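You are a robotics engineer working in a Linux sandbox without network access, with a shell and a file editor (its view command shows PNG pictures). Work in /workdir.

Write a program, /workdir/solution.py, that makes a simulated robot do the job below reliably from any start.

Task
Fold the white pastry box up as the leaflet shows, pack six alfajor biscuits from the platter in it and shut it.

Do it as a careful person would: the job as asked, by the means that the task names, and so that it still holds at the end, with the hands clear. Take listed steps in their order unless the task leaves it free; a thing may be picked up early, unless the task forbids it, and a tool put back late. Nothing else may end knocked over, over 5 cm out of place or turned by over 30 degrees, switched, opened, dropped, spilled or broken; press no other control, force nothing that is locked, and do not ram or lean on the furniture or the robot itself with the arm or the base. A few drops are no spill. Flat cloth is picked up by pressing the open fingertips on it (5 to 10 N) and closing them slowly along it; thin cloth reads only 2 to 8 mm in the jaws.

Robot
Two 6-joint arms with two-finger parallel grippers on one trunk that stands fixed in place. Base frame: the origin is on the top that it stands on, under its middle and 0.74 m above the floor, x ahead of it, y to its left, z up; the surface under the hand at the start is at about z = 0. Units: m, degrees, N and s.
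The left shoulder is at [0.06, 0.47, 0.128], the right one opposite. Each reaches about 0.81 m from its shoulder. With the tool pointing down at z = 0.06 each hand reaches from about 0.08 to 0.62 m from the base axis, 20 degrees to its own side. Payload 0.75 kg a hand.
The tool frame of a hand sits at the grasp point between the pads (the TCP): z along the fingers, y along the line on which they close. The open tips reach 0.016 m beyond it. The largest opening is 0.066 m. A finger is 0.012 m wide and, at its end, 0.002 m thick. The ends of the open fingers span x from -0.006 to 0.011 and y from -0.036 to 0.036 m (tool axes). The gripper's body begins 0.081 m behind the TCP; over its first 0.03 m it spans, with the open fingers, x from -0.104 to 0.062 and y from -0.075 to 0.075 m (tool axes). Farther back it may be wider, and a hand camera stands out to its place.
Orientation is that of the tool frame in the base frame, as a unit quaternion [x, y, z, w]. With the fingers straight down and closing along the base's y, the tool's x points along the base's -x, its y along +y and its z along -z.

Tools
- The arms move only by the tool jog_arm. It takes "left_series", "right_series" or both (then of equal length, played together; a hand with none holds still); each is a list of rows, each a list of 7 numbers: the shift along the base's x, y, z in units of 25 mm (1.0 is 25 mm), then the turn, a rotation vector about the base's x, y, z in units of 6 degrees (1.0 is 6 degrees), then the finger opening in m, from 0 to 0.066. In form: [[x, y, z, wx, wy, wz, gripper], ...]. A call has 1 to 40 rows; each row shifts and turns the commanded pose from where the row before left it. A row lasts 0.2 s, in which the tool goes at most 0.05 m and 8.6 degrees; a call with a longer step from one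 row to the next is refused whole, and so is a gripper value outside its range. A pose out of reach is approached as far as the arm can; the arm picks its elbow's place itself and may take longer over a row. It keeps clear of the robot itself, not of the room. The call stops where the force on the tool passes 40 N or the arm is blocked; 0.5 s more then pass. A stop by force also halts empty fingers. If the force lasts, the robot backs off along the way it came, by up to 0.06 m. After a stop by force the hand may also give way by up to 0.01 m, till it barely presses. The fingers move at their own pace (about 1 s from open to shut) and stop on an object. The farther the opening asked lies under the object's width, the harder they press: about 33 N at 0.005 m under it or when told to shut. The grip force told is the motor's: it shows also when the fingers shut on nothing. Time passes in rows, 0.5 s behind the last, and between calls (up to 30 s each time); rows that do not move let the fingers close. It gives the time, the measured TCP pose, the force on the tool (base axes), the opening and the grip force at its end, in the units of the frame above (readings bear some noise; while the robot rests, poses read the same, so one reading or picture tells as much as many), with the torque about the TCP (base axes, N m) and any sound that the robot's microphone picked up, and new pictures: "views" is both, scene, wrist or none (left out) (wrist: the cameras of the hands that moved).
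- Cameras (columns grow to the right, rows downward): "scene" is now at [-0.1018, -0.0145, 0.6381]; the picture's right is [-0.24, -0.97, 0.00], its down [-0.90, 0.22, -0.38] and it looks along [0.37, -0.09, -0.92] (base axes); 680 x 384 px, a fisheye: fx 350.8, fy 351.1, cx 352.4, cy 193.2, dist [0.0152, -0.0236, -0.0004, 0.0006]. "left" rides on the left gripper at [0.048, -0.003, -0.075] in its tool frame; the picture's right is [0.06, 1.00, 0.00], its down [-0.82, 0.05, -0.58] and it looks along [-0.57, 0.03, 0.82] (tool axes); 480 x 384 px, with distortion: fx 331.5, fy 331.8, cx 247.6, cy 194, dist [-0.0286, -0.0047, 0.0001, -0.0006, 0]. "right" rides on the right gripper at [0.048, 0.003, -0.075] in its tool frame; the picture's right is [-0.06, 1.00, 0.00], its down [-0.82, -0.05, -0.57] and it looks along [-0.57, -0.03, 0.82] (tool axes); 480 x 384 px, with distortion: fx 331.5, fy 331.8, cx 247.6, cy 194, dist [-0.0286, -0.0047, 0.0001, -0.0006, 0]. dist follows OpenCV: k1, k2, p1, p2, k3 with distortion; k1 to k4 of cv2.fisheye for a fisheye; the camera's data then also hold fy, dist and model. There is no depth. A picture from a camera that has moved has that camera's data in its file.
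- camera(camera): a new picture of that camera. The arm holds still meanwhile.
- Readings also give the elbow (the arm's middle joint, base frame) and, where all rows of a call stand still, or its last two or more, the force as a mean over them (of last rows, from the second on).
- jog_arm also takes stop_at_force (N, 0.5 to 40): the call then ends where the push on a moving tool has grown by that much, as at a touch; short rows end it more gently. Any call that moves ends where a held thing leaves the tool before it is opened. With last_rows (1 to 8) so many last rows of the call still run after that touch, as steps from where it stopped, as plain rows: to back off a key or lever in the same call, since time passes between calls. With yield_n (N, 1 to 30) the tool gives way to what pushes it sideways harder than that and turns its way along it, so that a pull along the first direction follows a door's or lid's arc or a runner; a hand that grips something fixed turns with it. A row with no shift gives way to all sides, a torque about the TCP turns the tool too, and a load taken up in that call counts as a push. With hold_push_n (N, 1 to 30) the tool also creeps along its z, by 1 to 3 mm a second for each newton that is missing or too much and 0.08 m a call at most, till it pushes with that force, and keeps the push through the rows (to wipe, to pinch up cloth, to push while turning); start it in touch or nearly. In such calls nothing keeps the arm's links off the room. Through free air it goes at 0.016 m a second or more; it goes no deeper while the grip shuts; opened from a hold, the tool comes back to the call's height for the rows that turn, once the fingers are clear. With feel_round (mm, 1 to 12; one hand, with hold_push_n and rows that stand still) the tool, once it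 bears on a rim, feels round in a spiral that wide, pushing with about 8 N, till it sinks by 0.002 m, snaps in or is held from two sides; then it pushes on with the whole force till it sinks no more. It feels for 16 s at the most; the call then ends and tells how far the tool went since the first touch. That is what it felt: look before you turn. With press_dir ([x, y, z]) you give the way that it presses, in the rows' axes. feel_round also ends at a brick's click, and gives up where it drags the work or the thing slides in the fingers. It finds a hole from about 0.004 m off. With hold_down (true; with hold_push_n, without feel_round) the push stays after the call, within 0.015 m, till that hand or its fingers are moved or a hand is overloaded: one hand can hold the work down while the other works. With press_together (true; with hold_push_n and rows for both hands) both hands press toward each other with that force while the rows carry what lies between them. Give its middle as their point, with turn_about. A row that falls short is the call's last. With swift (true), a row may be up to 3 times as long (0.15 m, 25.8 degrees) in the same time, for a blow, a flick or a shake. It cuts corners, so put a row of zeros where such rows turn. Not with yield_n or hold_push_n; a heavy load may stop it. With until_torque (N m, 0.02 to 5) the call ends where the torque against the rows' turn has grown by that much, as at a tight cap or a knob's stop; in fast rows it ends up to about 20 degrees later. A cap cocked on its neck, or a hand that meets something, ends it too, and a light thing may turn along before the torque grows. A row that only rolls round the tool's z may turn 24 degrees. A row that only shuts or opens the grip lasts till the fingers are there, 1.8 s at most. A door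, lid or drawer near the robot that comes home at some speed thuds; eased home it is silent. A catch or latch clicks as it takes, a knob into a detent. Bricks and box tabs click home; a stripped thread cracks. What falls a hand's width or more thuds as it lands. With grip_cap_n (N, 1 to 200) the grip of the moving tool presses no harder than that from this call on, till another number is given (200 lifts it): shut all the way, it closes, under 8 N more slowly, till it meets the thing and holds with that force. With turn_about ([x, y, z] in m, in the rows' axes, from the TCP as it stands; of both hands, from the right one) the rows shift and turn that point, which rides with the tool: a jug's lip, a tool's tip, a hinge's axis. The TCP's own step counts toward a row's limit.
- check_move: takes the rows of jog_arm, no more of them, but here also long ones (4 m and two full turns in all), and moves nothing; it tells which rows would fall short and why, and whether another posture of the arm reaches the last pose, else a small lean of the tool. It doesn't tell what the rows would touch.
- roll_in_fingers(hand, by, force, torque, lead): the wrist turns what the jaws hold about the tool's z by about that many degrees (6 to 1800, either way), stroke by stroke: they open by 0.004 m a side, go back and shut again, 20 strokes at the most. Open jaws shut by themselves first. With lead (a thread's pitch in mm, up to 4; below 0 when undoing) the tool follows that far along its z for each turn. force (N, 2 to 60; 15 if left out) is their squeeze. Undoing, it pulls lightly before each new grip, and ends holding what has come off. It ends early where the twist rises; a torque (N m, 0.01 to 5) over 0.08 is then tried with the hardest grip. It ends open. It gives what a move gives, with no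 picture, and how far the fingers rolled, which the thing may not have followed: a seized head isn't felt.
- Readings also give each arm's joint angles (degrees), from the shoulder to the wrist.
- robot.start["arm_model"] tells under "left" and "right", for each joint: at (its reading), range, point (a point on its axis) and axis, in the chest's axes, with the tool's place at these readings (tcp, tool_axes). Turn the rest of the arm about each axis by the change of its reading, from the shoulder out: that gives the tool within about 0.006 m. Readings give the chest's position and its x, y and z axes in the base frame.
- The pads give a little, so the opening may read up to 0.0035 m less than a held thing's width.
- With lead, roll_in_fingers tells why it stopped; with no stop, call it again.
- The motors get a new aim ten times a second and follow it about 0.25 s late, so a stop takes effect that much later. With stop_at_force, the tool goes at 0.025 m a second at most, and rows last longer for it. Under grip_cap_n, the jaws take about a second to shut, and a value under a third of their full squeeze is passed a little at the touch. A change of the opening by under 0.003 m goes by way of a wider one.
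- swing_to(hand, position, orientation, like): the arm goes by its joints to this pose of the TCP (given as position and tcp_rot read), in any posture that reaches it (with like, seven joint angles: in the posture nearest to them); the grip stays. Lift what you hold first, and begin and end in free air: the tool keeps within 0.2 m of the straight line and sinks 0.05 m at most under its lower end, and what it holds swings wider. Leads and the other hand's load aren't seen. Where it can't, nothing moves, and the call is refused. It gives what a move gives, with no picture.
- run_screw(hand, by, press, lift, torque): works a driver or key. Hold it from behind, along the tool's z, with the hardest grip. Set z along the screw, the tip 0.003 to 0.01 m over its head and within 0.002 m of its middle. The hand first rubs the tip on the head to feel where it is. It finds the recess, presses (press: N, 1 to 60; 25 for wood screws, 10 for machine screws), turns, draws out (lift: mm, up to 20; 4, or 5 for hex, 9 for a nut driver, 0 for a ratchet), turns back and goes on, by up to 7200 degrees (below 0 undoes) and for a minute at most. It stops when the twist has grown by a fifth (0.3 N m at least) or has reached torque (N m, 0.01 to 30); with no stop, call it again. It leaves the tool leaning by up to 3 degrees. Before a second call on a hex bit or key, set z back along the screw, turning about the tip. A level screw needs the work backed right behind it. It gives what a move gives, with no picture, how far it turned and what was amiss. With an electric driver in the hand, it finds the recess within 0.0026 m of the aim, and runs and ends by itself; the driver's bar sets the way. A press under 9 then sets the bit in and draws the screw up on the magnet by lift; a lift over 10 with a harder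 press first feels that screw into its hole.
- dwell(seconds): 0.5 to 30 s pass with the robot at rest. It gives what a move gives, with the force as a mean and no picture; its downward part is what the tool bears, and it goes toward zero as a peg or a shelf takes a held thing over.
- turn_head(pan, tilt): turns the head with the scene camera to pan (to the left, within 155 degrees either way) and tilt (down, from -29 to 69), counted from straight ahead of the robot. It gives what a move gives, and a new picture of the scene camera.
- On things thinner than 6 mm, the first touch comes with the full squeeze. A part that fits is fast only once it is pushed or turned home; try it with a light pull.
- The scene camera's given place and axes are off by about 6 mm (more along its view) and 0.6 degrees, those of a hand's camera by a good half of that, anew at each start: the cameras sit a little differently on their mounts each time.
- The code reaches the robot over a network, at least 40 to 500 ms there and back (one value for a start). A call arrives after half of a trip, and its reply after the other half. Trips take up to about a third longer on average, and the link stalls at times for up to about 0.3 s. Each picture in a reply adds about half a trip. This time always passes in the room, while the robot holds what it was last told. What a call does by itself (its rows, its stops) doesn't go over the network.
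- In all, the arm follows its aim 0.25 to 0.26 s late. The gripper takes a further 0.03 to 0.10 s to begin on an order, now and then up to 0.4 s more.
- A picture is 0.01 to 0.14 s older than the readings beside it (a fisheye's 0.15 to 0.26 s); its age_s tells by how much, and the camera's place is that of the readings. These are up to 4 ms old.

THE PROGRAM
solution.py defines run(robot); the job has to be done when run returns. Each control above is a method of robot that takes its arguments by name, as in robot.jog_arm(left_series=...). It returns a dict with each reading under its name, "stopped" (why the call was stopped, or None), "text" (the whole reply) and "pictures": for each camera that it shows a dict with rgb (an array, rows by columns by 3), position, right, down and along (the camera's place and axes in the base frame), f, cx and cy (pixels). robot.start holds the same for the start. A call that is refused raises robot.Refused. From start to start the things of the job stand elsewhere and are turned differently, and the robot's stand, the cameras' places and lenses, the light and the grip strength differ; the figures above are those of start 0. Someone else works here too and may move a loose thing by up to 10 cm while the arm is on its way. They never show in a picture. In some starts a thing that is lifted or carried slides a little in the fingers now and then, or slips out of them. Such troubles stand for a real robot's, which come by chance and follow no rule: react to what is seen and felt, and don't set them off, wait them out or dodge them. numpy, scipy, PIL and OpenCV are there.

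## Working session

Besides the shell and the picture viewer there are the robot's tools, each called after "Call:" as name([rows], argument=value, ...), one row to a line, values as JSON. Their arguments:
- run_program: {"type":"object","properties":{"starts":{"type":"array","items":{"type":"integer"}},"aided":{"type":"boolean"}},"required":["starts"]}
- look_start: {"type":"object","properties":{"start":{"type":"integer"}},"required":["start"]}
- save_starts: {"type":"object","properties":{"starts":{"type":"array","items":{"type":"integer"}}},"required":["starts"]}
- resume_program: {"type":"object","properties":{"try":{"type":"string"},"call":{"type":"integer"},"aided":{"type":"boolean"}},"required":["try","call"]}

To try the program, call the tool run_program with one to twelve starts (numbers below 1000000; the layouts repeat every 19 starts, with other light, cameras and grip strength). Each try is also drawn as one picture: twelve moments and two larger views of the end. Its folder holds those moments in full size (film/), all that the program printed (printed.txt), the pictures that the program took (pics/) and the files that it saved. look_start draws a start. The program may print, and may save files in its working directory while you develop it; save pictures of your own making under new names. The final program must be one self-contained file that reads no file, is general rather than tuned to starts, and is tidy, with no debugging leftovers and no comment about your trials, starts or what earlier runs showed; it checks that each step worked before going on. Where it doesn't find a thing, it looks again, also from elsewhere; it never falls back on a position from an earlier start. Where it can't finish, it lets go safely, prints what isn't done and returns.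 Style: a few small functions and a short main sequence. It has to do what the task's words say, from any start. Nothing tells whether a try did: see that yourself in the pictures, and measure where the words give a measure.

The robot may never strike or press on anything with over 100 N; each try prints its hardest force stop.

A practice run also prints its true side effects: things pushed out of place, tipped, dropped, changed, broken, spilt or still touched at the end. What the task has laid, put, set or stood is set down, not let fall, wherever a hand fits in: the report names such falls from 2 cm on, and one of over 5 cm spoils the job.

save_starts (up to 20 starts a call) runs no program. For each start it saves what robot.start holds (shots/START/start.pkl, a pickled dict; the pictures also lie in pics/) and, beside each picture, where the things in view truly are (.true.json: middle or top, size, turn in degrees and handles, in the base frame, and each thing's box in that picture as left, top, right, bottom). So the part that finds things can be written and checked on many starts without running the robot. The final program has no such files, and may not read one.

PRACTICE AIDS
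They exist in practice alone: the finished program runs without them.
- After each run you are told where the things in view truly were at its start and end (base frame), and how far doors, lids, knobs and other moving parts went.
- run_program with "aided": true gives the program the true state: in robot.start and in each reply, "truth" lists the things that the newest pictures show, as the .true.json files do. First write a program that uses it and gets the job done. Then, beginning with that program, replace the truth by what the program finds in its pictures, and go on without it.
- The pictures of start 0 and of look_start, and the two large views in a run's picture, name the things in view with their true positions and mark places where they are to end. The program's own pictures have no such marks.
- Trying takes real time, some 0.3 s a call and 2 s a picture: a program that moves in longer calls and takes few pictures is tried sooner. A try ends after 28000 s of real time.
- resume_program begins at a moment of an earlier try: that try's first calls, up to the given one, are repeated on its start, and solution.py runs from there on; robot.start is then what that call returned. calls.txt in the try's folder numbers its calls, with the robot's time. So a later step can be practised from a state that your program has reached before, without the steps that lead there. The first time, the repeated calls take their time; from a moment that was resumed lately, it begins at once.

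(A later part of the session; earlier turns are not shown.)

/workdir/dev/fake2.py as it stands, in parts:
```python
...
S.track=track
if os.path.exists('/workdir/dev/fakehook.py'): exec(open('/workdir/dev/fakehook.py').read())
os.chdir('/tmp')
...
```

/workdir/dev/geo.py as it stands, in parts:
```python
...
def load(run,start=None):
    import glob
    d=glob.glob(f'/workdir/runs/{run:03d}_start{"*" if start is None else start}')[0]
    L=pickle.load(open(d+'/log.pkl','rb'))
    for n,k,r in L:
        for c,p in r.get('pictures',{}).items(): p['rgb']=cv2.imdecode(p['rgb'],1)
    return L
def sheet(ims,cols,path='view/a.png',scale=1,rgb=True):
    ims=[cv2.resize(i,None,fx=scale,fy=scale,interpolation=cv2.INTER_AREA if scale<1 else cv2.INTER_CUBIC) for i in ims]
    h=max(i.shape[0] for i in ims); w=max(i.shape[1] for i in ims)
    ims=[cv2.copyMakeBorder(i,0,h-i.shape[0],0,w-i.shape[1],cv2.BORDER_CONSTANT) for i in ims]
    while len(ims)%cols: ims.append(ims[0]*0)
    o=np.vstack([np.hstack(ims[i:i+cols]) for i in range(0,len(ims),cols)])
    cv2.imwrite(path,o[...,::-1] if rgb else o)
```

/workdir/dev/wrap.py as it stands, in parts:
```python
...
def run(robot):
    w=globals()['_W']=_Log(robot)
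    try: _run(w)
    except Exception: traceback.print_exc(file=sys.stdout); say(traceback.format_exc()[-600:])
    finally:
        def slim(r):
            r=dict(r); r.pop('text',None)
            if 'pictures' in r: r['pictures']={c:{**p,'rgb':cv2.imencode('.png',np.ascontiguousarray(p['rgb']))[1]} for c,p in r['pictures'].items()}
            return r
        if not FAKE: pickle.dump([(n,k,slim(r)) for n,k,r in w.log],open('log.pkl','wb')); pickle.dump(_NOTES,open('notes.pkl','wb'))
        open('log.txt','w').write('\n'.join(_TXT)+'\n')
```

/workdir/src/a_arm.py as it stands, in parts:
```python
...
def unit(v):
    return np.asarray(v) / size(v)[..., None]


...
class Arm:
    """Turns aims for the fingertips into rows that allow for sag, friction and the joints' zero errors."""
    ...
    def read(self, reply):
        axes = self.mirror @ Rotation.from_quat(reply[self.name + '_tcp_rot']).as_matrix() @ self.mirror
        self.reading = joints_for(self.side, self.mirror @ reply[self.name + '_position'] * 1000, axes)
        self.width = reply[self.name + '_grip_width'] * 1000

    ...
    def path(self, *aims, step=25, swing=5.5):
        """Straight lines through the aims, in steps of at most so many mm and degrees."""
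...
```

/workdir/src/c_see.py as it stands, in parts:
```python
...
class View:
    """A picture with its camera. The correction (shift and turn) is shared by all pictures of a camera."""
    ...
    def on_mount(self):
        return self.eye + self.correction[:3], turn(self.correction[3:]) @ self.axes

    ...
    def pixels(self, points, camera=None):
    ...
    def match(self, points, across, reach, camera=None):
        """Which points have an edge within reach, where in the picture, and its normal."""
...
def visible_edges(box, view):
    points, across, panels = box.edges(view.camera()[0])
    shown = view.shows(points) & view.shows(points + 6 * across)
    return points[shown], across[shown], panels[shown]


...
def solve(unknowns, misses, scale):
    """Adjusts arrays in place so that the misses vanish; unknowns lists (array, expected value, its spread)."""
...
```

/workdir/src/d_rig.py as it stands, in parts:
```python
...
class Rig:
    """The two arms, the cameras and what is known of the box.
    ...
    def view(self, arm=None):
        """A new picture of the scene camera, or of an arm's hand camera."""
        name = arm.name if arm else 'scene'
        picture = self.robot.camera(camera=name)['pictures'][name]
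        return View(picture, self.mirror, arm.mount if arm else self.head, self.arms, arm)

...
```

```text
truly, at the end (base frame, m): white pastry box middle [0.214, -0.138, 0.002], turned 94.0 degrees; alfajor biscuit middle [0.268, 0.125, 0.017], turned 89.0 degrees; white pastry box inside top [0.212, -0.138, 0.003], turned 94.0 degrees; alfajor biscuit middle [0.356, 0.183, 0.017], turned 39.0 degrees; alfajor biscuit middle [0.209, 0.212, 0.017], turned -121.0 degrees; alfajor biscuit middle [0.342, 0.11, 0.017], turned -11.0 degrees; alfajor biscuit middle [0.283, 0.198, 0.017], turned 139.0 degrees; alfajor biscuit middle [0.195, 0.14, 0.017], turned -171.0 degrees; white pastry box right side middle [0.206, -0.024, 0.002], turned to 0.0 degrees (shut 90.0, open 0.0); white pastry box left back ear middle [0.131, -0.258, 0.002], turned to 0.3 degrees (shut 90.0, open 0.0); white pastry box left side middle [0.222, -0.252, 0.002], turned to 0.3 degrees (shut 90.0, open 0.0); white pastry box right front ear middle [0.299, -0.018, 0.002], turned to 0.5 degrees (shut 90.0, open 0.0); white pastry box back wall middle [0.123, -0.145, 0.002], turned to 0.0 degrees (shut 90.0, open 0.0); white pastry box front wall middle [0.306, -0.132, 0.002], turned to 0.1 degrees (shut 90.0, open 0.0); white pastry box right back ear middle [0.115, -0.031, 0.002], turned to 0.3 degrees (shut 90.0, open 0.0); white pastry box left lid wing middle [0.04, -0.254, 0.002], turned to 0.0 degrees (shut 90.0, open 0.0)
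truly, parts that move: white pastry box right side turns from 90 (shut) to 0 (open) degrees: -0 at the start, -0 to 0.1 on the way, 0 at the end; white pastry box right front ear turns from 90 (shut) to 0 (open) degrees: -0 at the start, -0 to 0.5 on the way, 0.5 at the end; white pastry box front wall turns from 90 (shut) to 0 (open) degrees: -0 at the start, -0 to 0.1 on the way, 0.1 at the end; white pastry box wall top turns from 90 (shut) to 0 (open) degrees: -0 at the start, -0 to -0 on the way, -0 at the end; white pastry box right back ear turns from 90 (shut) to 0 (open) degrees: 0 at the start, 0 to 0.3 on the way, 0.3 at the end; white pastry box inner wall turns from 90 (shut) to 0 (open) degrees: -0 at the start, -0 to -0 on the way, -0 at the end; white pastry box back wall turns from 90 (shut) to 0 (open) degrees: -0 at the start, -0 to 0.1 on the way, 0 at the end; white pastry box left side turns from 90 (shut) to 0 (open) degrees: -0 at the start, -0 to 0.3 on the way, 0.3 at the end
Traceback (most recent call last):
  File "solution.py", line 817, in run
    try: _run(w)
         ~~~~^^^
  File "solution.py", line 713, in run
    bring_box(rig,FOLDING_PLACE)
    ~~~~~~~~~^^^^^^^^^^^^^^^^^^^
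  File "solution.py", line 680, in bring_box
    drag(rig, poses, spots)
    ~~~~^^^^^^^^^^^^^^^^^^^
  File "solution.py", line 654, in drag
    rig.together({arm: [Aim(place(arm, box.pose), force=-force * UP, rows=3)] for arm in rig.arms})
    ~~~~~~~~~~~~^^^^^^^^^^^^^^^^^^^^^^^^^^^^^^^^^^^^^^^^^^^^^^^^^^^^^^^^^^^^^^^^^^^^^^^^^^^^^^^^^^^
  File "solution.py", line 551, in together
    self.play({arm: arm.path(*aims[arm], step=step, swing=swing) for arm in aims}, **options)
    ~~~~~~~~~^^^^^^^^^^^^^^^^^^^^^^^^^^^^^^^^^^^^^^^^^^^^^^^^^^^^^^^^^^^^^^^^^^^^^^^^^^^^^^^^
  File "solution.py", line 786, in _play
    try: _play0(G,paths,free,**k)
         ~~~~~~^^^^^^^^^^^^^^^^^^
  File "solution.py", line 543, in play
    raise Trouble(stop)
<run_path>.Trouble: stopped in row 3 (right hand): the force on the tool passed its limit at 48 N (the readings are from after the stop); the commanded pose is now the measured one

start 14: the program ran to its end; ended at 133 s after 62 calls; force stops 0; side effects: none; picture: runs/042_start14/film.png
truly, at the start (base frame, m): white pastry box middle [0.176, -0.175, 0.002], turned 174.0 degrees; alfajor biscuit middle [0.152, 0.185, 0.017], turned 143.0 degrees; white pastry box inside top [0.176, -0.177, 0.003], turned 174.0 degrees; alfajor biscuit middle [0.142, 0.111, 0.017], turned 93.0 degrees; alfajor biscuit middle [0.077, 0.194, 0.017], turned -117.0 degrees; alfajor biscuit middle [0.217, 0.102, 0.017], turned -7.0 degrees; alfajor biscuit middle [0.068, 0.121, 0.017], turned -167.0 degrees; alfajor biscuit middle [0.226, 0.175, 0.017], turned 43.0 degrees; white pastry box left front ear middle [0.3, -0.096, 0.002], turned to -0.0 degrees (shut 90.0, open 0.0); white pastry box left side middle [0.289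, -0.188, 0.002], turned to -0.0 degrees (shut 90.0, open 0.0); white pastry box wall top middle [0.189, -0.056, 0.002], turned to -0.0 degrees (shut 90.0, open 0.0); white pastry box inner wall middle [0.192, -0.028, 0.002], turned to -0.0 degrees (shut 90.0, open 0.0); white pastry box front wall middle [0.186, -0.084, 0.002], turned to -0.0 degrees (shut 90.0, open 0.0); platter middle [0.147, 0.148, 0.006], turned 83.0 degrees; white pastry box left back ear middle [0.279, -0.278, 0.002], turned to 0.0 degrees (shut 90.0, open 0.0); white pastry box back wall middle [0.166, -0.266, 0.002], turned to -0.0 degrees (shut 90.0, open 0.0)
truly, at the end (base frame, m): white pastry box middle [0.205, -0.147, 0.002], turned 179.0 degrees; alfajor biscuit middle [0.152, 0.185, 0.017], turned 143.0 degrees; white pastry box inside top [0.205, -0.149, 0.003], turned 179.0 degrees; alfajor biscuit middle [0.142, 0.111, 0.017], turned 93.0 degrees; alfajor biscuit middle [0.077, 0.194, 0.017], turned -117.0 degrees; alfajor biscuit middle [0.217, 0.102, 0.017], turned -7.0 degrees; alfajor biscuit middle [0.068, 0.121, 0.017], turned -167.0 degrees; alfajor biscuit middle [0.226, 0.175, 0.017], turned 43.0 degrees; white pastry box lid middle [0.202, -0.326, 0.002], turned to 0.0 degrees (shut 90.0, open 0.0); white pastry box back wall middle [0.203, -0.239, 0.002], turned to -0.0 degrees (shut 90.0, open 0.0); white pastry box lid flap middle [0.201, -0.408, 0.002], turned to 0.0 degrees (shut 90.0, open 0.0); white pastry box left lid wing middle [0.305, -0.33, 0.002], turned to 0.1 degrees (shut 90.0, open 0.0); white pastry box right lid wing middle [0.099, -0.327, 0.002], turned to 0.1 degrees (shut 90.0, open 0.0); white pastry box left back ear middle [0.317, -0.24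, 0.002], turned to 0.1 degrees (shut 90.0, open 0.0); white pastry box right back ear middle [0.089, -0.237, 0.002], turned to 0.1 degrees (shut 90.0, open 0.0); white pastry box left side middle [0.319, -0.149, 0.002], turned to 0.1 degrees (shut 90.0, open 0.0)
truly, parts that move: white pastry box left front ear turns from 90 (shut) to 0 (open) degrees: -0 at the start, -0.1 to 0.1 on the way, -0 at the end; white pastry box left side turns from 90 (shut) to 0 (open) degrees: -0 at the start, -0 to 0.1 on the way, 0.1 at the end; white pastry box wall top turns from 90 (shut) to 0 (open) degrees: -0 at the start, -0 to 0.2 on the way, 0.2 at the end; white pastry box inner wall turns from 90 (shut) to 0 (open) degrees: -0 at the start, -0 to 0.1 on the way, 0.1 at the end; white pastry box front wall turns from 90 (shut) to 0 (open) degrees: -0 at the start, -0 to 0.1 on the way, 0.1 at the end; white pastry box left back ear turns from 90 (shut) to 0 (open) degrees: 0 at the start, 0 to 0.1 on the way, 0.1 at the end; white pastry box back wall turns from 90 (shut) to 0 (open) degrees: -0 at the start, -0.1 to -0 on the way, -0 at the end; white pastry box left lid wing turns from 90 (shut) to 0 (open) degrees: 0 at the start, 0 to 0.1 on the way, 0.1 at the end
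Traceback (most recent call last):
  File "solution.py", line 817, in run
    try: _run(w)
         ~~~~^^^
  File "solution.py", line 714, in run
    survey(rig)
    ~~~~~~^^^^^
  File "solution.py", line 701, in survey
    rig.over(arm,box.at(*target,0)+axes@(FINGERTIP-[48,0,-75]-dist*np.array([-.574,0,.818])),axes,66,height=60)
    ~~~~~~~~^^^^^^^^^^^^^^^^^^^^^^^^^^^^^^^^^^^^^^^^^^^^^^^^^^^^^^^^^^^^^^^^^^^^^^^^^^^^^^^^^^^^^^^^^^^^^^^^^^^
  File "solution.py", line 574, in over
    self.go(arm, *self.travel(arm, place, axes, opening, height), step=35, swing=8, free=True)
    ~~~~~~~^^^^^^^^^^^^^^^^^^^^^^^^^^^^^^^^^^^^^^^^^^^^^^^^^^^^^^^^^^^^^^^^^^^^^^^^^^^^^^^^^^^
  File "solution.py", line 548, in go
    self.play({arm: arm.path(*aims, step=step, swing=swing)}, **options)
    ~~~~~~~~~^^^^^^^^^^^^^^^^^^^^^^^^^^^^^^^^^^^^^^^^^^^^^^^^^^^^^^^^^^^
  File "solution.py", line 786, in _play
    try: _play0(G,paths,free,**k)
         ~~~~~~^^^^^^^^^^^^^^^^^^
  File "solution.py", line 543, in play
    raise Trouble(stop)
<run_path>.Trouble: right hand out of reach, approached as far as the arm can

start 5: the program ran to its end; ended at 15 s after 6 calls; force stops 1, the hardest at 43 N; side effects: wj box is still touched; picture: runs/042_start5/film.png
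truly, at the start (base frame, m): white pastry box middle [0.212, -0.137, 0.002], turned 97.0 degrees; alfajor biscuit middle [0.157, 0.129, 0.017], turned 76.0 degrees; white pastry box inside top [0.21, -0.137, 0.003], turned 97.0 degrees; alfajor biscuit middle [0.256, 0.166, 0.017], turned 26.0 degrees; alfajor biscuit middle [0.187, 0.197, 0.017], turned 126.0 degrees; alfajor biscuit middle [0.089, 0.159, 0.017], turned 176.0 degrees; alfajor biscuit middle [0.119, 0.227, 0.017], turned -134.0 degrees; alfajor biscuit middle [0.226, 0.099, 0.017], turned -24.0 degrees; white pastry box right front ear middle [0.29, -0.013, 0.002], turned to -0.0 degrees (shut 90.0, open 0.0); white pastry box right side middle [0.198, -0.024, 0.002], turned to -0.0 degrees (shut 90.0, open 0.0); white pastry box front wall middle [0.303, -0.126, 0.002], turned to -0.0 degrees (shut 90.0, open 0.0); white pastry box wall top middle [0.331, -0.123, 0.002], turned to -0.0 degrees (shut 90.0, open 0.0); white pastry box inner wall middle [0.359, -0.12, 0.002], turned to -0.0 degrees (shut 90.0, open 0.0); white pastry box right back ear middle [0.108, -0.035, 0.002], turned to 0.0 degrees (shut 90.0, open 0.0); platter middle [0.172, 0.163, 0.006], turned 66.0 degrees; white pastry box back wall middle [0.12, -0.148, 0.002], turned to -0.0 degrees (shut 90.0, open 0.0)
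truly, at the end (base frame, m): white pastry box middle [0.212, -0.138, 0.002], turned 97.0 degrees; alfajor biscuit middle [0.157, 0.129, 0.017], turned 76.0 degrees; white pastry box inside top [0.21, -0.138, 0.003], turned 97.0 degrees; alfajor biscuit middle [0.256, 0.166, 0.017], turned 26.0 degrees; alfajor biscuit middle [0.187, 0.197, 0.017], turned 126.0 degrees; alfajor biscuit middle [0.089, 0.159, 0.017], turned 176.0 degrees; alfajor biscuit middle [0.119, 0.227, 0.017], turned -134.0 degrees; alfajor biscuit middle [0.226, 0.099, 0.017], turned -24.0 degrees; white pastry box right side middle [0.198, -0.025, 0.002], turned to 0.1 degrees (shut 90.0, open 0.0); white pastry box left back ear middle [0.135, -0.262, 0.002], turned to 0.2 degrees (shut 90.0, open 0.0); white pastry box left side middle [0.226, -0.251, 0.002], turned to 0.4 degrees (shut 90.0, open 0.0); white pastry box right front ear middle [0.29, -0.014, 0.002], turned to 0.0 degrees (shut 90.0, open 0.0); white pastry box back wall middle [0.121, -0.149, 0.002], turned to 0.0 degrees (shut 90.0, open 0.0); white pastry box front wall middle [0.303, -0.127, 0.002], turned to 0.0 degrees (shut 90.0, open 0.0); white pastry box wall top middle [0.331, -0.123, 0.002], turned to -0.0 degrees (shut 90.0, open 0.0); white pastry box right back ear middle [0.108, -0.036, 0.002], turned to 0.1 degrees (shut 90.0, open 0.0)
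truly, parts that move: white pastry box right front ear turns from 90 (shut) to 0 (open) degrees: -0 at the start, -0 to -0 on the way, 0 at the end; white pastry box right side turns from 90 (shut) to 0 (open) degrees: -0 at the start, -0 to 0.1 on the way, 0.1 at the end; white pastry box front wall turns from 90 (shut) to 0 (open) degrees: -0 at the start, -0 to -0 on the way, 0 at the end; white pastry box wall top turns from 90 (shut) to 0 (open) degrees: -0 at the start, -0 to -0 on the way, -0 at the end; white pastry box inner wall turns from 90 (shut) to 0 (open) degrees: -0 at the start, -0 to -0 on the way, -0 at the end; white pastry box right back ear turns from 90 (shut) to 0 (open) degrees: 0 at the start, 0 to 0.1 on the way, 0.1 at the end; white pastry box back wall turns from 90 (shut) to 0 (open) degrees: -0 at the start, -0 to -0 on the way, 0 at the end; white pastry box left side turns from 90 (shut) to 0 (open) degrees: 0 at the start, 0 to 0.4 on the way, 0.4 at the end
Traceback (most recent call last):
  File "solution.py", line 817, in run
    try: _run(w)
         ~~~~^^^
  File "solution.py", line 713, in run
    bring_box(rig,FOLDING_PLACE)
    ~~~~~~~~~^^^^^^^^^^^^^^^^^^^
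  File "solution.py", line 680, in bring_box
    drag(rig, poses, spots)
    ~~~~^^^^^^^^^^^^^^^^^^^
  File "solution.py", line 654, in drag
    rig.together({arm: [Aim(place(arm, box.pose), force=-force * UP, rows=3)] for arm in rig.arms})
    ~~~~~~~~~~~~^^^^^^^^^^^^^^^^^^^^^^^^^^^^^^^^^^^^^^^^^^^^^^^^^^^^^^^^^^^^^^^^^^^^^^^^^^^^^^^^^^^
  File "solution.py", line 551, in together
    self.play({arm: arm.path(*aims[arm], step=step, swing=swing) for arm in aims}, **options)
    ~~~~~~~~~^^^^^^^^^^^^^^^^^^^^^^^^^^^^^^^^^^^^^^^^^^^^^^^^^^^^^^^^^^^^^^^^^^^^^^^^^^^^^^^^
  File "solution.py", line 786, in _play
    try: _play0(G,paths,free,**k)
         ~~~~~~^^^^^^^^^^^^^^^^^^
  File "solution.py", line 543, in play
    raise Trouble(stop)
<run_path>.Trouble: stopped in row 3 (right hand): the force on the tool passed its limit at 43 N (the readings are from after the stop); the commanded pose is now the measured one
```

```bash
cd /workdir; sed -i 's/traceback.print_exc(file=sys.stdout); say(traceback.format_exc()\[-600:\])/say(traceback.format_exc()[-400:])/' dev/wrap.py; for s in 0 5 17 13; do echo == $s; head -18 runs/042_start$s/log.txt | grep -v '^ *[~^]' | grep '^[0-9]' | cut -c1-190 | sed 's/bring_box>//; s/ g0.0//g'; done; echo == 9; grep ' box' runs/042_start9/log.txt; grep '^[0-9]' runs/042_start9/log.txt | tail -16 | cut -c1-190| sed 's/bring_box>//; s/ g0.0//g'; ls -l --time-style=full-iso runs/042*/log.txt | awk '{print $7,$9}'
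```

```text
== 0
1 t5 _run_module_as_main>_run_code>begin>park F[280 280 150] e[ 0.5 -0.1  3.2] f[-1 -1  4] g40.0 K[ 280 -370  150] e[-0.7 -3.  12.6] f[-1  0  5] g40.0   |  B[ 151.8 -102.6   85.7]
3    box [ 158.1 -101.7   86.4] moved [ -41.9 -101.7   86.4] err [6.3 1.  0.7]
4    box [ 158.1 -101.7   86.4] moved [ 0. -0. -0.] err [6.3 0.9 0.7]
5 t13 _module_as_main>_run_code>drag F[162 -16  19] e[-1.2  0.2 -0.8] f[ 1 -1  3] K[ 114 -185   19] e[-2.1  1.3 -0.5] f[1 1 5]   | 
6 t14 _module_as_main>_run_code>drag F[159 -15   7] e[0. 0. 0.] f[ 2 -3  3] K[ 112 -186    6] e[0. 0. 0.] f[-1 -3  0] stopped in row 3 (right hand): the force on the tool
== 5
1 t5 _run_module_as_main>_run_code>begin>park F[280 280 150] e[-1.7  1.1  3.3] f[ 0 -1  5] g40.0 K[ 280 -370  150] e[-0.9 -1.2 12. ] f[0 1 5] g40.0   |  B[ 211.7 -137.2   96.6]
3    box [ 217.5 -139.8   97.2] moved [  17.5 -139.8   97.2] err [ 5.7 -2.6  0.6]
4    box [ 217.8 -139.8   97.2] moved [ 0.3  0.  -0. ] err [ 6.  -2.6  0.5]
5 t13 _module_as_main>_run_code>drag F[229 -60  19] e[-0.9 -0.1  0.4] f[ 1 -2  4] K[ 167 -225   19] e[-1.6 -0.7 -1.3] f[0 1 6]   | 
6 t15 _module_as_main>_run_code>drag F[226 -58   5] e[0. 0. 0.] f[1 0 2] K[ 165 -225    6] e[0. 0. 0.] f[-1  1  0] stopped in row 3 (right hand): the force on the tool pa
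== 17
1 t5 _run_module_as_main>_run_code>begin>park F[280 280 150] e[-0.6 -0.4  6.1] f[0 1 4] g40.1 K[ 280 -370  150] e[ 0.1 -2.5 10.1] f[ 1 -1  4] g40.1   |  B[ 284.  -102.8   65.6]
3    box [ 288.6 -100.4   66.1] moved [  88.6 -100.4   66.1] err [4.6 2.4 0.5]
4    box [ 288.7 -100.4   66.1] moved [0. 0. 0.] err [4.7 2.4 0.5]
5 t12 _module_as_main>_run_code>drag F[299  -9  19] e[-0.   0.8 -2.8] f[ 1 -1  4] K[ 242 -176   19] e[-2.   1.3  1.3] f[1 1 5]   | 
6 t14 _module_as_main>_run_code>drag F[299  -9   3] e[-3.5  3.  -3.8] f[ 1  1 14] K[ 242 -176    3] e[-3.4 -2.8 -1.7] f[ 0 -3 13]   | 
7 t15 _module_as_main>_run_code>drag F[299  -9  -1] e[-3.5  3.  -0.1] f[-1  5 21] K[ 242 -176    1] e[-3.4 -2.9 -0.2] f[-4 -9 23]   | 
8 t16 _module_as_main>_run_code>drag F[299  -9  -1] e[-3.6  2.9  0. ] f[ 0  2 20] K[ 242 -176    1] e[-3.4 -2.8 -0.1] f[-2 -6 24]   | 
9 t21 _module_as_main>_run_code>drag F[152 -62  -1] e[5.9 2.1 2.7] f[ 4 18 16] K[ 209 -228    1] e[-0.3 -1.3  0.2] f[-12 -11  17]   |  B[ 213.7 -138.    94.2]
10 t23 le_as_main>_run_code>drag>lift F[152 -62  72] e[ 0.2 -1.   1.9] f[ 0  0 -5] K[ 209 -228   72] e[-0.1  0.7 -2.3] f[-1  2 -6]   | 
11 t28 _module_as_main>_run_code>park F[280 280 150] e[-2.7  0.7 -0.1] f[ 3 -4 -2] g40.1 K[ 280 -370  150] e[0.7 0.3 2.5] f[-6 -2 -3] g40.1   | 
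12    box [ 218.1 -134.2   94.6] moved [18.1  5.8 -9.5] err [4.3 3.1 0.6]
13 t33 _module_as_main>_run_code>drag F[230 -54  19] e[ 1.7 -0.1 -0.4] f[ 1 -2  4] K[ 166 -218   19] e[-0.9 -1.7  1.4] f[1 0 5]   | 
14 t34 _module_as_main>_run_code>drag F[230 -54   3] e[-2.9  2.5 -2.8] f[ 0  0 17] K[ 166 -218    3] e[-2.4 -2.6 -1.9] f[-2 -9 20]   | 
15 t36 _module_as_main>_run_code>drag F[230 -54   0] e[-2.9  2.5  0. ] f[-1  4 21] K[ 166 -218    1] e[-2.3 -2.4 -0.1] f[ -4 -13  26]   | 
16 t37 _module_as_main>_run_code>drag F[227 -52   0] e[0. 0. 0.] f[ 2 -2  3] K[ 164 -219    2] e[0. 0. 0.] f[2 1 0] stopped in row 3 (right hand): the force on the tool p
== 13
1 t4 _run_module_as_main>_run_code>begin>park F[280 280 150] e[-0.9  1.1 12.2] f[0 0 5] g39.9 K[ 280 -370  150] e[-2.2 -1.6  3.4] f[1 0 5] g39.9   |  B[158.2 119.4 244.9]
3    box [148.6 117.6 244.9] moved [-51.4 117.6 244.9] err [-9.6 -1.8  0. ]
4 t9 _run_module_as_main>_run_code>begin>park F[280 280 150] e[ 0.6 -0.2 -2.9] f[-1  1  2] g39.9 K[ 280 -370  150] e[ 0.6 -0.1 -1.8] f[0 0 6] g39.9   |  B[ 158.3 -119.2  295. ]
5    box [ 148.6 -117.7  -64.9] moved [ 0.  -0.1  0. ] err [-9.7  1.5  0.1]
6 t14 _module_as_main>_run_code>drag F[138 -26  19] e[ 0.6  2.1 -2.5] f[ 1 -2  4] K[ 196 -192   19] e[-0.  -0.5 -1.1] f[1 0 5]   | 
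7 t16 _module_as_main>_run_code>drag F[138 -26   3] e[-1.   2.  -1.1] f[ 0  5 18] K[ 196 -192    3] e[-1.8 -1.5  2.7] f[ -1 -12  37]   | 
8 t17 _module_as_main>_run_code>drag F[138 -26   2] e[-0.9  1.8  0.1] f[ 0  4 20] K[ 196 -192    6] e[-1.3 -1.5  0.7] f[-2 -4  1]   | 
9 t18 _module_as_main>_run_code>drag F[138 -26   2] e[-0.9  1.8 -0.1] f[ 0  3 20] K[ 196 -192    6] e[-1.5 -1.3 -0.1] f[ 3 -1 12]   | 
10 t20 _module_as_main>_run_code>drag F[102 -62   7] e[0. 0. 0.] f[-1 10  0] K[ 151 -230    9] e[0. 0. 0.] f[0 2 1] stopped in row 9 (left hand): the force on the tool pa
== 9
3    box [176.5 -54.5  80.1] moved [-23.5 -54.5  80.1] err [-4.5 -6.4 -0.2]
4    box [176.5 -54.4  80.1] moved [0.  0.1 0. ] err [-4.5 -6.3 -0.2]
12    box [ 199.5 -132.5   95.8] moved [ -0.5   7.5 -17.6] err [-5.4 -5.8  0. ]
20    box [ 201.2 -141.5  123.6] moved [  1.2  -1.5 -14.3] err [-5.6 -5.6  0.2]
28    box [ 209.8 -140.5  138.2] moved [  9.8  -0.5 -13.6] err [-5.3 -4.9  0.1]
36    box [ 213.7 -140.4  160.1] moved [ 13.7  -0.4 -19.9] err [-5.6 -4.4 -0.1]
44    box [ 213.4 -139.3  169.6] moved [ 13.4   0.7 -10.4] err [-5.8 -4.7  0. ]
52    box [ 210.2 -138.2  172. ] moved [10.2  1.8 -8. ] err [-5.8 -4.4 -0.1]
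    raise Trouble('the box does not slide to the working place')
<run_path>.Trouble: the box does not slide to the working place
44    box [ 213.4 -139.3  169.6] moved [ 13.4   0.7 -10.4] err [-5.8 -4.7  0. ]
45 t100 _module_as_main>_run_code>drag F[218 -71  19] e[-1.8  0.8 -1.2] f[ 2 -3  4] K[ 202 -247   19] e[ 0.7 -0.7  0.4] f[-1  2  6]   | 
46 t101 _module_as_main>_run_code>drag F[218 -71   3] e[-2.9  2.1 -4.5] f[-1  0 10] K[ 202 -247    3] e[-2.2 -2.9 -2.6] f[ 2 -1  5]   | 
47 t102 _module_as_main>_run_code>drag F[218 -71  -1] e[-2.9  2.1 -0.2] f[-3  8 15] K[ 202 -247    0] e[-2.5 -2.7 -1.8] f[ 1 -2 10]   | 
48 t104 _module_as_main>_run_code>drag F[218 -71  -2] e[-2.7  2.  -0.1] f[-1  0 21] K[ 202 -247   -1] e[-2.7 -2.7 -0.4] f[ -4 -10  23]   | 
49 t106 _module_as_main>_run_code>drag F[192 -72  -2] e[1.8 2.8 0.3] f[ 9 -8  8] K[ 208 -248   -2] e[-1.9 -1.2  0.3] f[-15  -8  15]   |  B[ 216.2 -133.9  171.6]
50 t107 le_as_main>_run_code>drag>lift F[192 -72  72] e[ 1.5  0.7 -2. ] f[-1  1 -6] K[ 208 -248   72] e[-0.5 -0.9 -0.5] f[ 1  1 -8]   | 
51 t112 _module_as_main>_run_code>park F[280 280 150] e[ 1.6 -2.   2. ] f[ 6 -7  1] g39.9 K[ 280 -370  150] e[0.9 1.4 0. ] f[-6 -2 -4] g39.9   | 
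52    box [ 210.2 -138.2  172. ] moved [10.2  1.8 -8. ] err [-5.8 -4.4 -0.1]
53 t117 _module_as_main>_run_code>drag F[214 -70  19] e[-1.1 -1.3 -2.6] f[ 2 -2  4] K[ 201 -246   19] e[ 0.4 -0.  -0.7] f[ 3 -1  5]   | 
54 t118 _module_as_main>_run_code>drag F[214 -70   3] e[-4.4  3.  -4.5] f[ 0  0 11] K[ 201 -246    3] e[-4.8 -2.3 -2.2] f[0 1 6]   | 
55 t119 _module_as_main>_run_code>drag F[214 -70  -2] e[-4.5  2.4 -0.1] f[-2  2 14] K[ 201 -246    1] e[-4.  -2.5 -2.3] f[ 0 -1  9]   | 
56 t120 _module_as_main>_run_code>drag F[214 -70  -2] e[-4.5  2.4 -0.2] f[-2  2 15] K[ 201 -246   -1] e[-3.7 -2.2 -0.3] f[-6 -8 20]   | 
57 t122 _module_as_main>_run_code>drag F[194 -72  -2] e[-1.1  4.3  0.3] f[  8 -10   7] K[ 206 -248   -2] e[-0.2 -1.2  0.2] f[-5 -4  9]   |  B[ 213.  -134.1  174.1]
58 t124 le_as_main>_run_code>drag>lift F[194 -72  72] e[ 1.4 -0.4 -0.3] f[ 0  0 -5] K[ 206 -248   72] e[ 0.  -0.2 -1. ] f[ 1  0 -7]   | 
59 t129 _module_as_main>_run_code>park F[280 280 150] e[0.1 0.6 3.8] f[ 6 -6  0] g39.9 K[ 280 -370  150] e[-0.1  0.8  1.6] f[-6 -2 -5] g39.9   | 
02:39:50.082083475 runs/042_start0/log.txt
02:42:40.892706468 runs/042_start13/log.txt
02:45:25.506672709 runs/042_start14/log.txt
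02:46:25.524772288 runs/042_start16/log.txt
02:40:59.094298316 runs/042_start17/log.txt
02:41:06.679119512 runs/042_start18/log.txt
02:49:45.189290629 runs/042_start4/log.txt
02:41:14.996102920 runs/042_start5/log.txt
02:47:49.165075682 runs/042_start7/log.txt
02:45:41.042670442 runs/042_start9/log.txt
```

```bash
cd /workdir; for s in 4 7 14 16; do echo == $s; grep -E '    box|B\[.*' runs/042_start$s/log.txt | grep -E 'drag|box' | sed 's/_module_as_main>_run_code>//; s/ g0.0//g; s/ err.*//' | cut -c1-170; done
```

```text
== 4
3    box [ 173.5 -119.8   78.6] moved [ -26.5 -119.8   78.6]
4    box [ 173.6 -119.8   78.6] moved [ 0.1 -0.  -0. ]
6 t13 bring_box>drag F[180 -32   3] e[-2.6  1.5  3.9] f[-2  8 24] K[ 128 -200    3] e[-2.1 -2.2  2. ] f[  0 -13  31]   |  B[ 164.9 -121.    78.9]
9 t18 bring_box>drag F[156 -63   7] e[7.9 4.5 0.5] f[ 6 15 17] K[ 207 -232    5] e[-2.7 -2.6 -1.1] f[-10  -6  16]   | NBE=1 B[ 199.3 -143.2   96.8]
12    box [ 206.6 -143.1   96.5] moved [  6.6  -3.1 -15.9]
17 t38 bring_box>drag F[155 -73   7] e[ 3.2 -0.4  0.4] f[ 5 16 15] K[ 218 -237    5] e[-2.9 -1.7 -0.6] f[-12  -8  13]   |  B[ 210.1 -145.   122.7]
20    box [ 217.8 -144.8  122.5] moved [ 17.8  -4.8 -15.7]
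25 t57 bring_box>drag F[169 -72   7] e[-2.3  1.7  0.7] f[ 2 10 10] K[ 212 -243    4] e[-0.   0.2  0.2] f[-12  -6  13]   |  B[ 210.9 -141.9  138.2]
28    box [ 219.1 -141.2  138. ] moved [ 19.1  -1.2 -13.3]
33 t76 bring_box>drag F[168 -78   7] e[0.4 3.2 0.9] f[ 4 12 15] K[ 232 -242    5] e[-4.1 -2.1 -1.1] f[-14  -8  13]   |  B[ 206.1 -143.1  163.5]
36    box [ 213.9 -141.7  163.6] moved [ 13.9  -1.7 -16.4]
41 t95 bring_box>drag F[187 -73   7] e[1.2 3.4 0.7] f[ 7 -6  8] K[ 213 -247    4] e[-1.2 -0.8 -0.2] f[-14  -8  17]   |  B[ 202.2 -142.7  173.6]
44    box [ 209.8 -141.1  173.5] moved [ 9.8 -1.1 -6.5]
49 t113 bring_box>drag F[195 -72   7] e[1.5 2.  0.2] f[ 9 -7  7] K[ 205 -248    4] e[-3.4 -1.3  0.1] f[-17  -8  17]   |  B[ 197.8 -142.5  177.3]
52    box [ 205.  -141.   177.1] moved [ 5.  -1.  -2.9]
== 7
3    box [218.6 -91.4  65.4] moved [ 18.6 -91.4  65.4]
4    box [218.6 -91.4  65.4] moved [ 0.  0. -0.]
9 t18 bring_box>drag F[152 -62   5] e[6.7 3.3 0.2] f[ 5 17 17] K[ 209 -228    3] e[-0.3 -1.6  0.1] f[-11  -8  17]   |  B[ 192.7 -141.2   88.3]
12    box [ 198.1 -144.    89.3] moved [ -1.9  -4.  -14.3]
17 t36 bring_box>drag F[160 -65   5] e[2.7 1.6 0.4] f[ 4 14 16] K[ 206 -235    4] e[-1.7 -0.9 -0.1] f[-10  -6  14]   |  B[ 201.5 -139.2  110.1]
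20    box [ 207.3 -141.1  111.1] moved [ 7.3 -1.1 -8.4]
25 t54 bring_box>drag F[163 -72   6] e[1.4 1.5 0.1] f[ 5  7 16] K[ 215 -241    4] e[-1.5  0.9 -0.1] f[-12  -4  12]   |  B[ 205.7 -138.6  135.4]
28    box [ 211.3 -140.1  136.5] moved [11.3 -0.1 -9.1]
30 t66 bring_box>drag F[230 -73   3] e[-2.3 -0.1  2.7] f[ 0  1 16] K[ 165 -236    3] e[-2.7 -2.1  0.5] f[-3 -9 23]   |  B[ 206.3 -140.7  135.9]
33 t71 bring_box>drag F[167 -78   6] e[-1.2  1.9 -0.1] f[ 1 18 16] K[ 233 -242    4] e[ 0.2 -2.1 -0.3] f[-12 -10  14]   | FBE=1 B[ 212.  -140.1  165.1]
36    box [ 216.9 -140.9  166. ] moved [ 16.9  -0.9 -14. ]
41 t89 bring_box>drag F[189 -73   5] e[-0.5  3.4  0.3] f[ 8 -8  8] K[ 211 -247    4] e[-0.9 -0.5 -0.1] f[-13  -4  14]   |  B[ 203.4 -138.5  175.3]
44    box [ 208.2 -139.5  176.4] moved [ 8.2  0.5 -3.6]
46 t101 bring_box>drag F[210 -72   3] e[-1.7  0.2  2.4] f[ 1  1 18] K[ 204 -247    3] e[-2.4 -1.6  0.6] f[-1 -9 18]   |  B[ 204.  -140.5  176. ]
49 t106 bring_box>drag F[197 -72   5] e[1.6 1.8 0.3] f[ 9 -9  9] K[ 203 -248    4] e[-1.1  0.2  0.1] f[-13  -3  12]   |  B[ 199.4 -139.5  177.8]
52    box [ 203.6 -140.4  178.9] moved [ 3.6 -0.4 -1.1]
== 14
3    box [ 176.3 -170.5  173.5] moved [ -23.7 -170.5  173.5]
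4    box [ 176.3 -170.5  173.5] moved [0. 0. 0.]
6 t13 bring_box>drag F[ 179 -103    3] e[-2.4  0.1  5.7] f[ 0  2 18] K[ 169 -278    3] e[-3.  -2.1 -2.3] f[-1  0  5]   |  B[ 176.6 -176.9  173.8]
9 t18 bring_box>drag F[195 -72   9] e[ 1.   3.7 -0.2] f[ 8 -8  6] K[ 205 -248   -1] e[-1.5  0.4  0.1] f[-12  -4  13]   |  B[ 204.  -145.5  179. ]
12    box [ 203.9 -140.6  179. ] moved [ 3.9 -0.6 -1. ]
== 16
3    box [ 245.1 -100.7   83.5] moved [  45.1 -100.7   83.5]
4    box [ 245.  -100.8   83.5] moved [-0.1 -0.   0. ]
9 t21 bring_box>drag F[158 -64  -1] e[-4.7  0.2 -0.2] f[-1 12 13] K[ 206 -233    2] e[-1.8  0.6  0.5] f[-14  -3  16]   | FW=1 B[ 215.1 -149.2   98.3]
12    box [ 224.  -133.4   98.4] moved [ 24.    6.6 -17.3]
17 t42 bring_box>drag F[156 -73  -1] e[ 5.5  2.7 -0.2] f[ 5 15 15] K[ 218 -238    2] e[-1.7  1.5  0.6] f[-16  -7  19]   |  B[ 222.5 -146.2  112.1]
20    box [ 230.8 -130.   112.9] moved [ 30.8  10.  -26.3]
25 t63 bring_box>drag F[164 -72  -1] e[ 1.   1.6 -0.7] f[ 2 12 14] K[ 214 -241    2] e[-3.4  0.4  0.6] f[-15  -2  15]   | FW=0 NBE=1 B[ 217.8 -151.4  126.5]
28    box [ 226.1 -135.   127.2] moved [ 26.1   5.  -19.2]
33 t83 bring_box>drag F[171 -72  -1] e[-3.7  1.4 -0. ] f[1 7 6] K[ 211 -244    2] e[-4.6  0.4  0.4] f[-15  -4  16]   |  B[ 215.8 -154.4  137.9]
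34 t85 le_as_main>_run_code>bring_box>drag>lift F[171 -72  72] e[ 1.1  1.1 -1.1] f[-1  2 -6] K[ 211 -244   72] e[-2.3 -1.6  0.3] f[ 0  1 -8]   |  B[ 217.  -154.7  138.7]
36    box [ 224.7 -137.5  139. ] moved [ 24.7   2.5 -14.6]
41 t104 bring_box>drag F[169 -78  -1] e[ 0.4  2.  -0.2] f[ 3 15 12] K[ 231 -242    2] e[-1.9 -0.7  0.4] f[-16  -8  18]   |  B[ 221.2 -153.8  159.3]
44    box [ 229.  -136.1  159.9] moved [ 29.    3.9 -20.1]
49 t125 bring_box>drag F[185 -73  -1] e[-0.9  1.8 -0.2] f[  8 -10   6] K[ 215 -247    2] e[-2.9 -0.1  0.2] f[-15  -4  16]   |  B[ 209.8 -155.   169.1]
52    box [ 217.4 -137.4  169.8] moved [ 17.4   2.6 -10.2]
57 t145 bring_box>drag F[192 -72  -2] e[ 0.5  3.1 -0. ] f[  8 -10   8] K[ 208 -248    2] e[-1.9  0.1  0.3] f[-15  -4  14]   |  B[ 202.2 -155.9  174.8]
```

```bash
cd /workdir; for s in 4 14 18; do echo == $s; grep '^[0-9]' runs/042_start$s/log.txt | tail -4 | sed 's/_module_as_main>_run_code>//; s/ g0.0//g; s/ err.*//' | cut -c1-170; done; cat > /tmp/a.py <<'E'
import sys; sys.path.insert(0,'dev')
from geo import *
for s in (4,14,18):
    L=load(42,s); r=L[-1][2]; print({k:v for k,v in r.items() if k not in('truth','pictures') and 'left' not in k and 'chest' not in k})
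L=load(42,4); ims=[p['rgb'] for n,k,r in L[1:] for c,p in r.get('pictures',{}).items() if c!='scene']; print(len(ims)); sheet(ims,5,scale=.66)
E
python3 /tmp/a.py
```

```text
== 4
92 t205 runsurvey>over K[ 297 -208   53] e[-0.3  0.5 -0.6] f[0 1 5] g66.0   | 
94 t210 runsurvey>over K[  90 -139   57] e[-0.8  0.8 -1.3] f[0 2 5] g66.0   | 
96 t216 runsurvey>over K[ 173 -276   63] e[ 0.  -1.2  2. ] f[ 3  6 -1] g66.0   | 
100 t234 runsurvey>over K[ 193 -313   72] e[0. 0. 0.] f[8 0 0] g66.0 right hand out of reach, approached as far as the arm can  | 
== 14
54 t108 runsurvey>over K[  89 -142   57] e[0.2 0.1 0.6] f[0 0 5] g66.0   | 
56 t114 runsurvey>over K[ 177 -276   63] e[ 0.1 -1.   0.9] f[ 3  6 -1] g66.0   | 
60 t132 runsurvey>over K[ 199 -316   72] e[-0.3  0.7 -0.3] f[ 8  1 -2] g66.0   | 
62 t133 runsurvey>over K[ 197 -314   72] e[0. 0. 0.] f[-1  1  4] g66.0 right hand out of reach, approached as far as the arm can  | 
== 18
15 t37 bring_box>drag F[106 -61   3] e[-0.8  1.   4. ] f[ 1  4 20] K[ 163 -227    3] e[-3.  -1.2 -1.8] f[-2 -2 13]   |  B[ 106.1 -147.4  255.7]
16 t38 bring_box>drag F[106 -61   7] e[-0.7  1.   0.5] f[-1  2  1] K[ 163 -227    1] e[-3.  -1.2 -0. ] f[-2 -6 18]   | 
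17 t39 bring_box>drag F[106 -61   8] e[-0.8  1.3 -0.5] f[ 0 -6 17] K[ 163 -227    1] e[-2.8 -0.9  0. ] f[ 0  1 16]   | 
18 t40 bring_box>drag F[103 -59   7] e[0. 0. 0.] f[ 7  0 20] K[ 151 -229    1] e[0. 0. 0.] f[10  4  9] right hand out of reach, approached as far as the arm can  |  B[ 10
{'stopped': None, 'time': 233.8, 'right_position': [0.1892, -0.324, 0.0835], 'right_tcp_rot': [0.936, 0.072, 0.029, -0.345], 'right_wrist_force': [8.4, 0.0, -0.5], 'right_wrist_torque': [-0.08, 0.01, 0.09], 'right_grip_width': 0.066, 'right_grip_force': 0.0, 'right_joint angles': [7.3, -32.9, 0.0, 159.0, 48.7, 58.8, 150.3], 'right_elbow': [-0.052, -0.4839, 0.4122], 'right hand out of reach, approached as far as the arm can': "row 3 (row 3: the arm would meet the robot's body; short by 0.001 m and 5.0 degrees)", "right joints allow a turn about the tool's z of": [20.0, -10.0], 'head pan, tilt': [0.1, 64.1]}
{'stopped': None, 'time': 133.4, 'right_position': [0.1937, -0.3259, 0.0832], 'right_tcp_rot': [0.915, 0.185, 0.073, -0.351], 'right_wrist_force': [-0.8, 1.1, 3.8], 'right_wrist_torque': [0.11, 0.09, 0.05], 'right_grip_width': 0.066, 'right_grip_force': 0.1, 'right_joint angles': [4.4, -31.0, 0.0, 158.9, 50.5, 59.9, 131.9], 'right_elbow': [-0.0429, -0.478, 0.4159], 'right hand out of reach, approached as far as the arm can': "row 4 (row 4: the arm would meet the robot's body; short by 0.001 m and 3.0 degrees)", "right joints allow a turn about the tool's z of": [40.0, 0.0], 'head pan, tilt': [0.0, 64.1]}
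{'stopped': None, 'time': 40.4, 'right_position': [0.1073, 0.0535, 0.0217], 'right_tcp_rot': [0.001, 0.982, 0.188, 0.006], 'right_wrist_force': [7.1, 0.0, 19.7], 'right_wrist_torque': [-0.35, -0.01, 0.11], 'right_grip_width': 0.0, 'right_grip_force': 26.2, 'right_joint angles': [84.3, 28.6, 0.0, 92.7, 2.5, 37.1, 82.7], 'right_elbow': [0.08, -0.2751, 0.363], 'right hand out of reach, approached as far as the arm can': "row 2 (row 2: the arm would meet the robot's body; short by 0.006 m and 0.0 degrees)", "right joints allow a turn about the tool's z of": [40.0, 0.0], 'head pan, tilt': [0.0, 64.1]}
16
```

View /workdir/view/a.png

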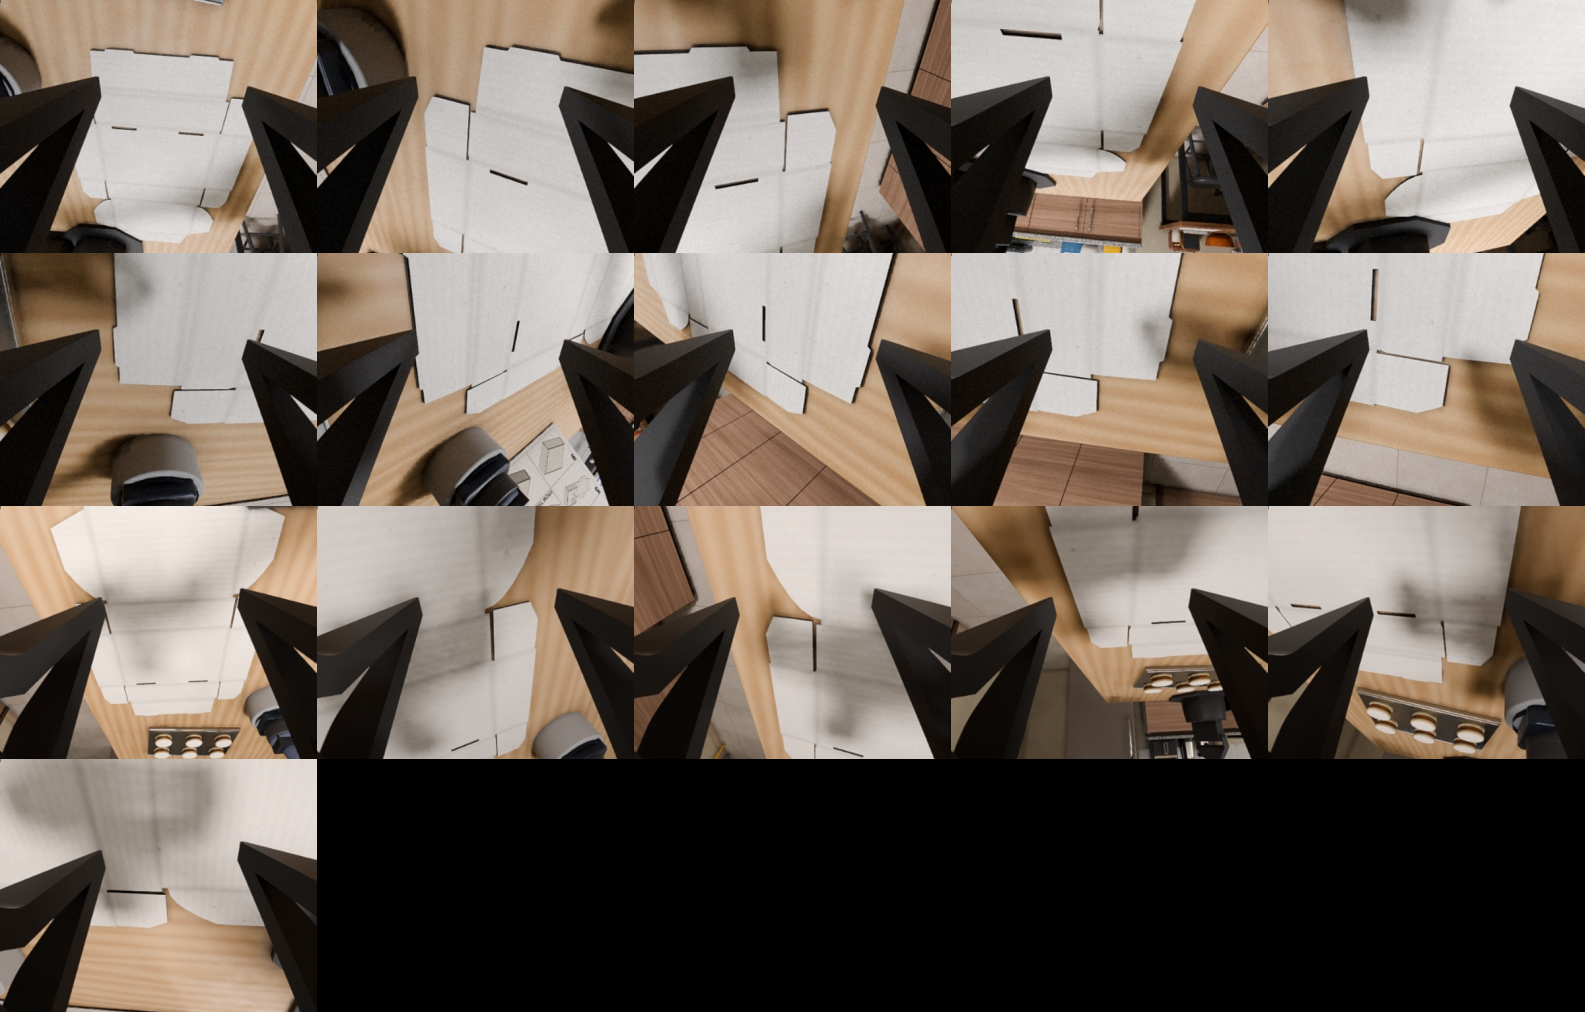

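```bash
cd /workdir; cat > dev/lib.py <<'E'
import sys,time,pickle,glob; sys.path.insert(0,'/workdir/dev')
import geo
for f in sorted(glob.glob('/workdir/src/[a-y]*.py')): exec(compile(open(f).read(),f,'exec'))
np.set_printoptions(suppress=True,linewidth=200,precision=2)
I=np.eye(3)
def notes(run,s): return pickle.load(open(f'/workdir/runs/{run:03d}_start{s}/notes.pkl','rb'))
def replay(run,s):
    "yields (call index, rig, view, note) for each picture taken"
    L=geo.load(run,s); N=notes(run,s); V={n[0]:n for n in N if n[1]=='view'}; rig=Rig(None,L[0][2],int(list(V.values())[-1][3]['flip']))
    for i,(n,k,r) in enumerate(L):
        if 'left_position' in r:
            for a in rig.arms: a.read(r)
        if i in V:
            arm={0:None,1:rig.front,-1:rig.back}[V[i][2]]
            yield i,rig,View(r['pictures'][k['camera']],rig.mirror,arm.mount if arm else rig.head,rig.arms,arm),V[i][3]
def overlay(view,box,z=1):
    im=cv2.resize(view.lens['rgb'],None,fx=z,fy=z,interpolation=cv2.INTER_CUBIC)
    for u in view.pixels(visible_edges(box,view)[0]): cv2.circle(im,tuple(((u+.5)*z).astype(int).tolist()),1,(255,0,0),-1)
    return im
E
cat > /tmp/t3.py <<'E'
exec(open('/workdir/dev/lib.py').read())
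V=[]
for s in range(19):
    d=pickle.load(open(f'shots/{s}/start.pkl','rb')); arms=[Arm(k,I,d) for k in(1,-1)]
    for a in arms: V.append(View(d['pictures'][a.name],I,a.mount,arms,a))
print(np.mean([v.eye for v in V[::2]],0),np.std([v.eye for v in V[::2]],0))
P=np.array([10,35,-1.5,11,11.])
def outline():
    pts=[];acr=[]
    for s in(-1,1):
        a=np.array([P[0],s*P[1],16]); b=np.array([P[2],s*33,16])
        for p,d,o,ts in ((a,b-a,[0,-s,1],(.2,.35,.5,.65,.8)),(a,np.array([np.tan(np.radians(P[3])),s*.306,-1]),[1,0,1],(2,4,6,9,12,15)),(b,np.array([-np.tan(np.radians(P[4])),s*.087,-1]),[0,-s,0],(2,5,8,12,16,20))):
            for t in ts: pts.append(p+t*d); acr.append(np.cross(d,p-[48,0,-74.5])); acr[-1]=-unit(acr[-1])*np.sign(acr[-1]@o)
    return np.array(pts),np.array(acr)
def miss(v,reach):
    p,a=outline(); f,px,n=v.match(p,a,reach,v.on_mount())
    return lambda:((v.pixels(outline()[0][f],v.on_mount())-px)*n).sum(1)
for reach in (24,16,10,6,4,3):
    for v in V:
        for _ in range(2): solve([(v.correction,np.zeros(6),[2,2,2,.006,.006,.006])],[miss(v,reach)],reach/8)
for reach in (3,3):
    M=[miss(v,reach) for v in V]
    solve([(P,P.copy(),[3,3,3,5,5])]+[(v.correction,np.zeros(6),[2,2,2,.006,.006,.006]) for v in V],M,.25)
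    print(P)
C=np.array([v.correction for v in V]); print(C.mean(0),C.std(0)); print([len(m()) for m in M]); print(np.array([np.median(abs(m())) for m in M]))
print(np.mean([m() for m in M if len(m())==34],0))
E
python3 /tmp/t3.py
```

```text
[ 48.01  -2.96 -73.9 ] [0.6  0.4  0.14]
[ 9.69 33.88 -1.49 13.29 13.69]
[ 9.89 33.23 -0.36 13.32 18.18]
[-0.02 -0.06  0.81 -0.    0.    0.  ] [2.26 1.58 2.01 0.   0.   0.  ]
[27, 17, 34, 29, 23, 23, 21, 34, 29, 20, 34, 34, 34, 34, 34, 34, 34, 10, 34, 33, 34, 19, 17, 21, 27, 28, 23, 18, 34, 23, 28, 32, 32, 21, 24, 24, 15, 29]
[0.31 0.38 0.14 0.33 0.07 0.22 0.19 0.23 0.18 0.14 0.13 0.15 0.11 0.13 0.1  0.08 0.18 0.4  0.18 0.37 0.08 0.22 0.49 0.14 0.18 0.1  0.22 0.42 0.16 0.16 0.16 0.18 0.11 0.26 0.13 0.2  0.1  0.17]
[ 0.11  0.01 -0.03 -0.21 -0.36 -0.04  0.07 -0.09  0.   -0.03 -0.04 -0.1  -0.2  -0.16 -0.09  0.03  0.22  0.39  0.29  0.01 -0.08 -0.17  0.    0.11  0.01  0.02  0.02 -0.02 -0.13 -0.1  -0.12 -0.04 -0.09
  0.  ]
```

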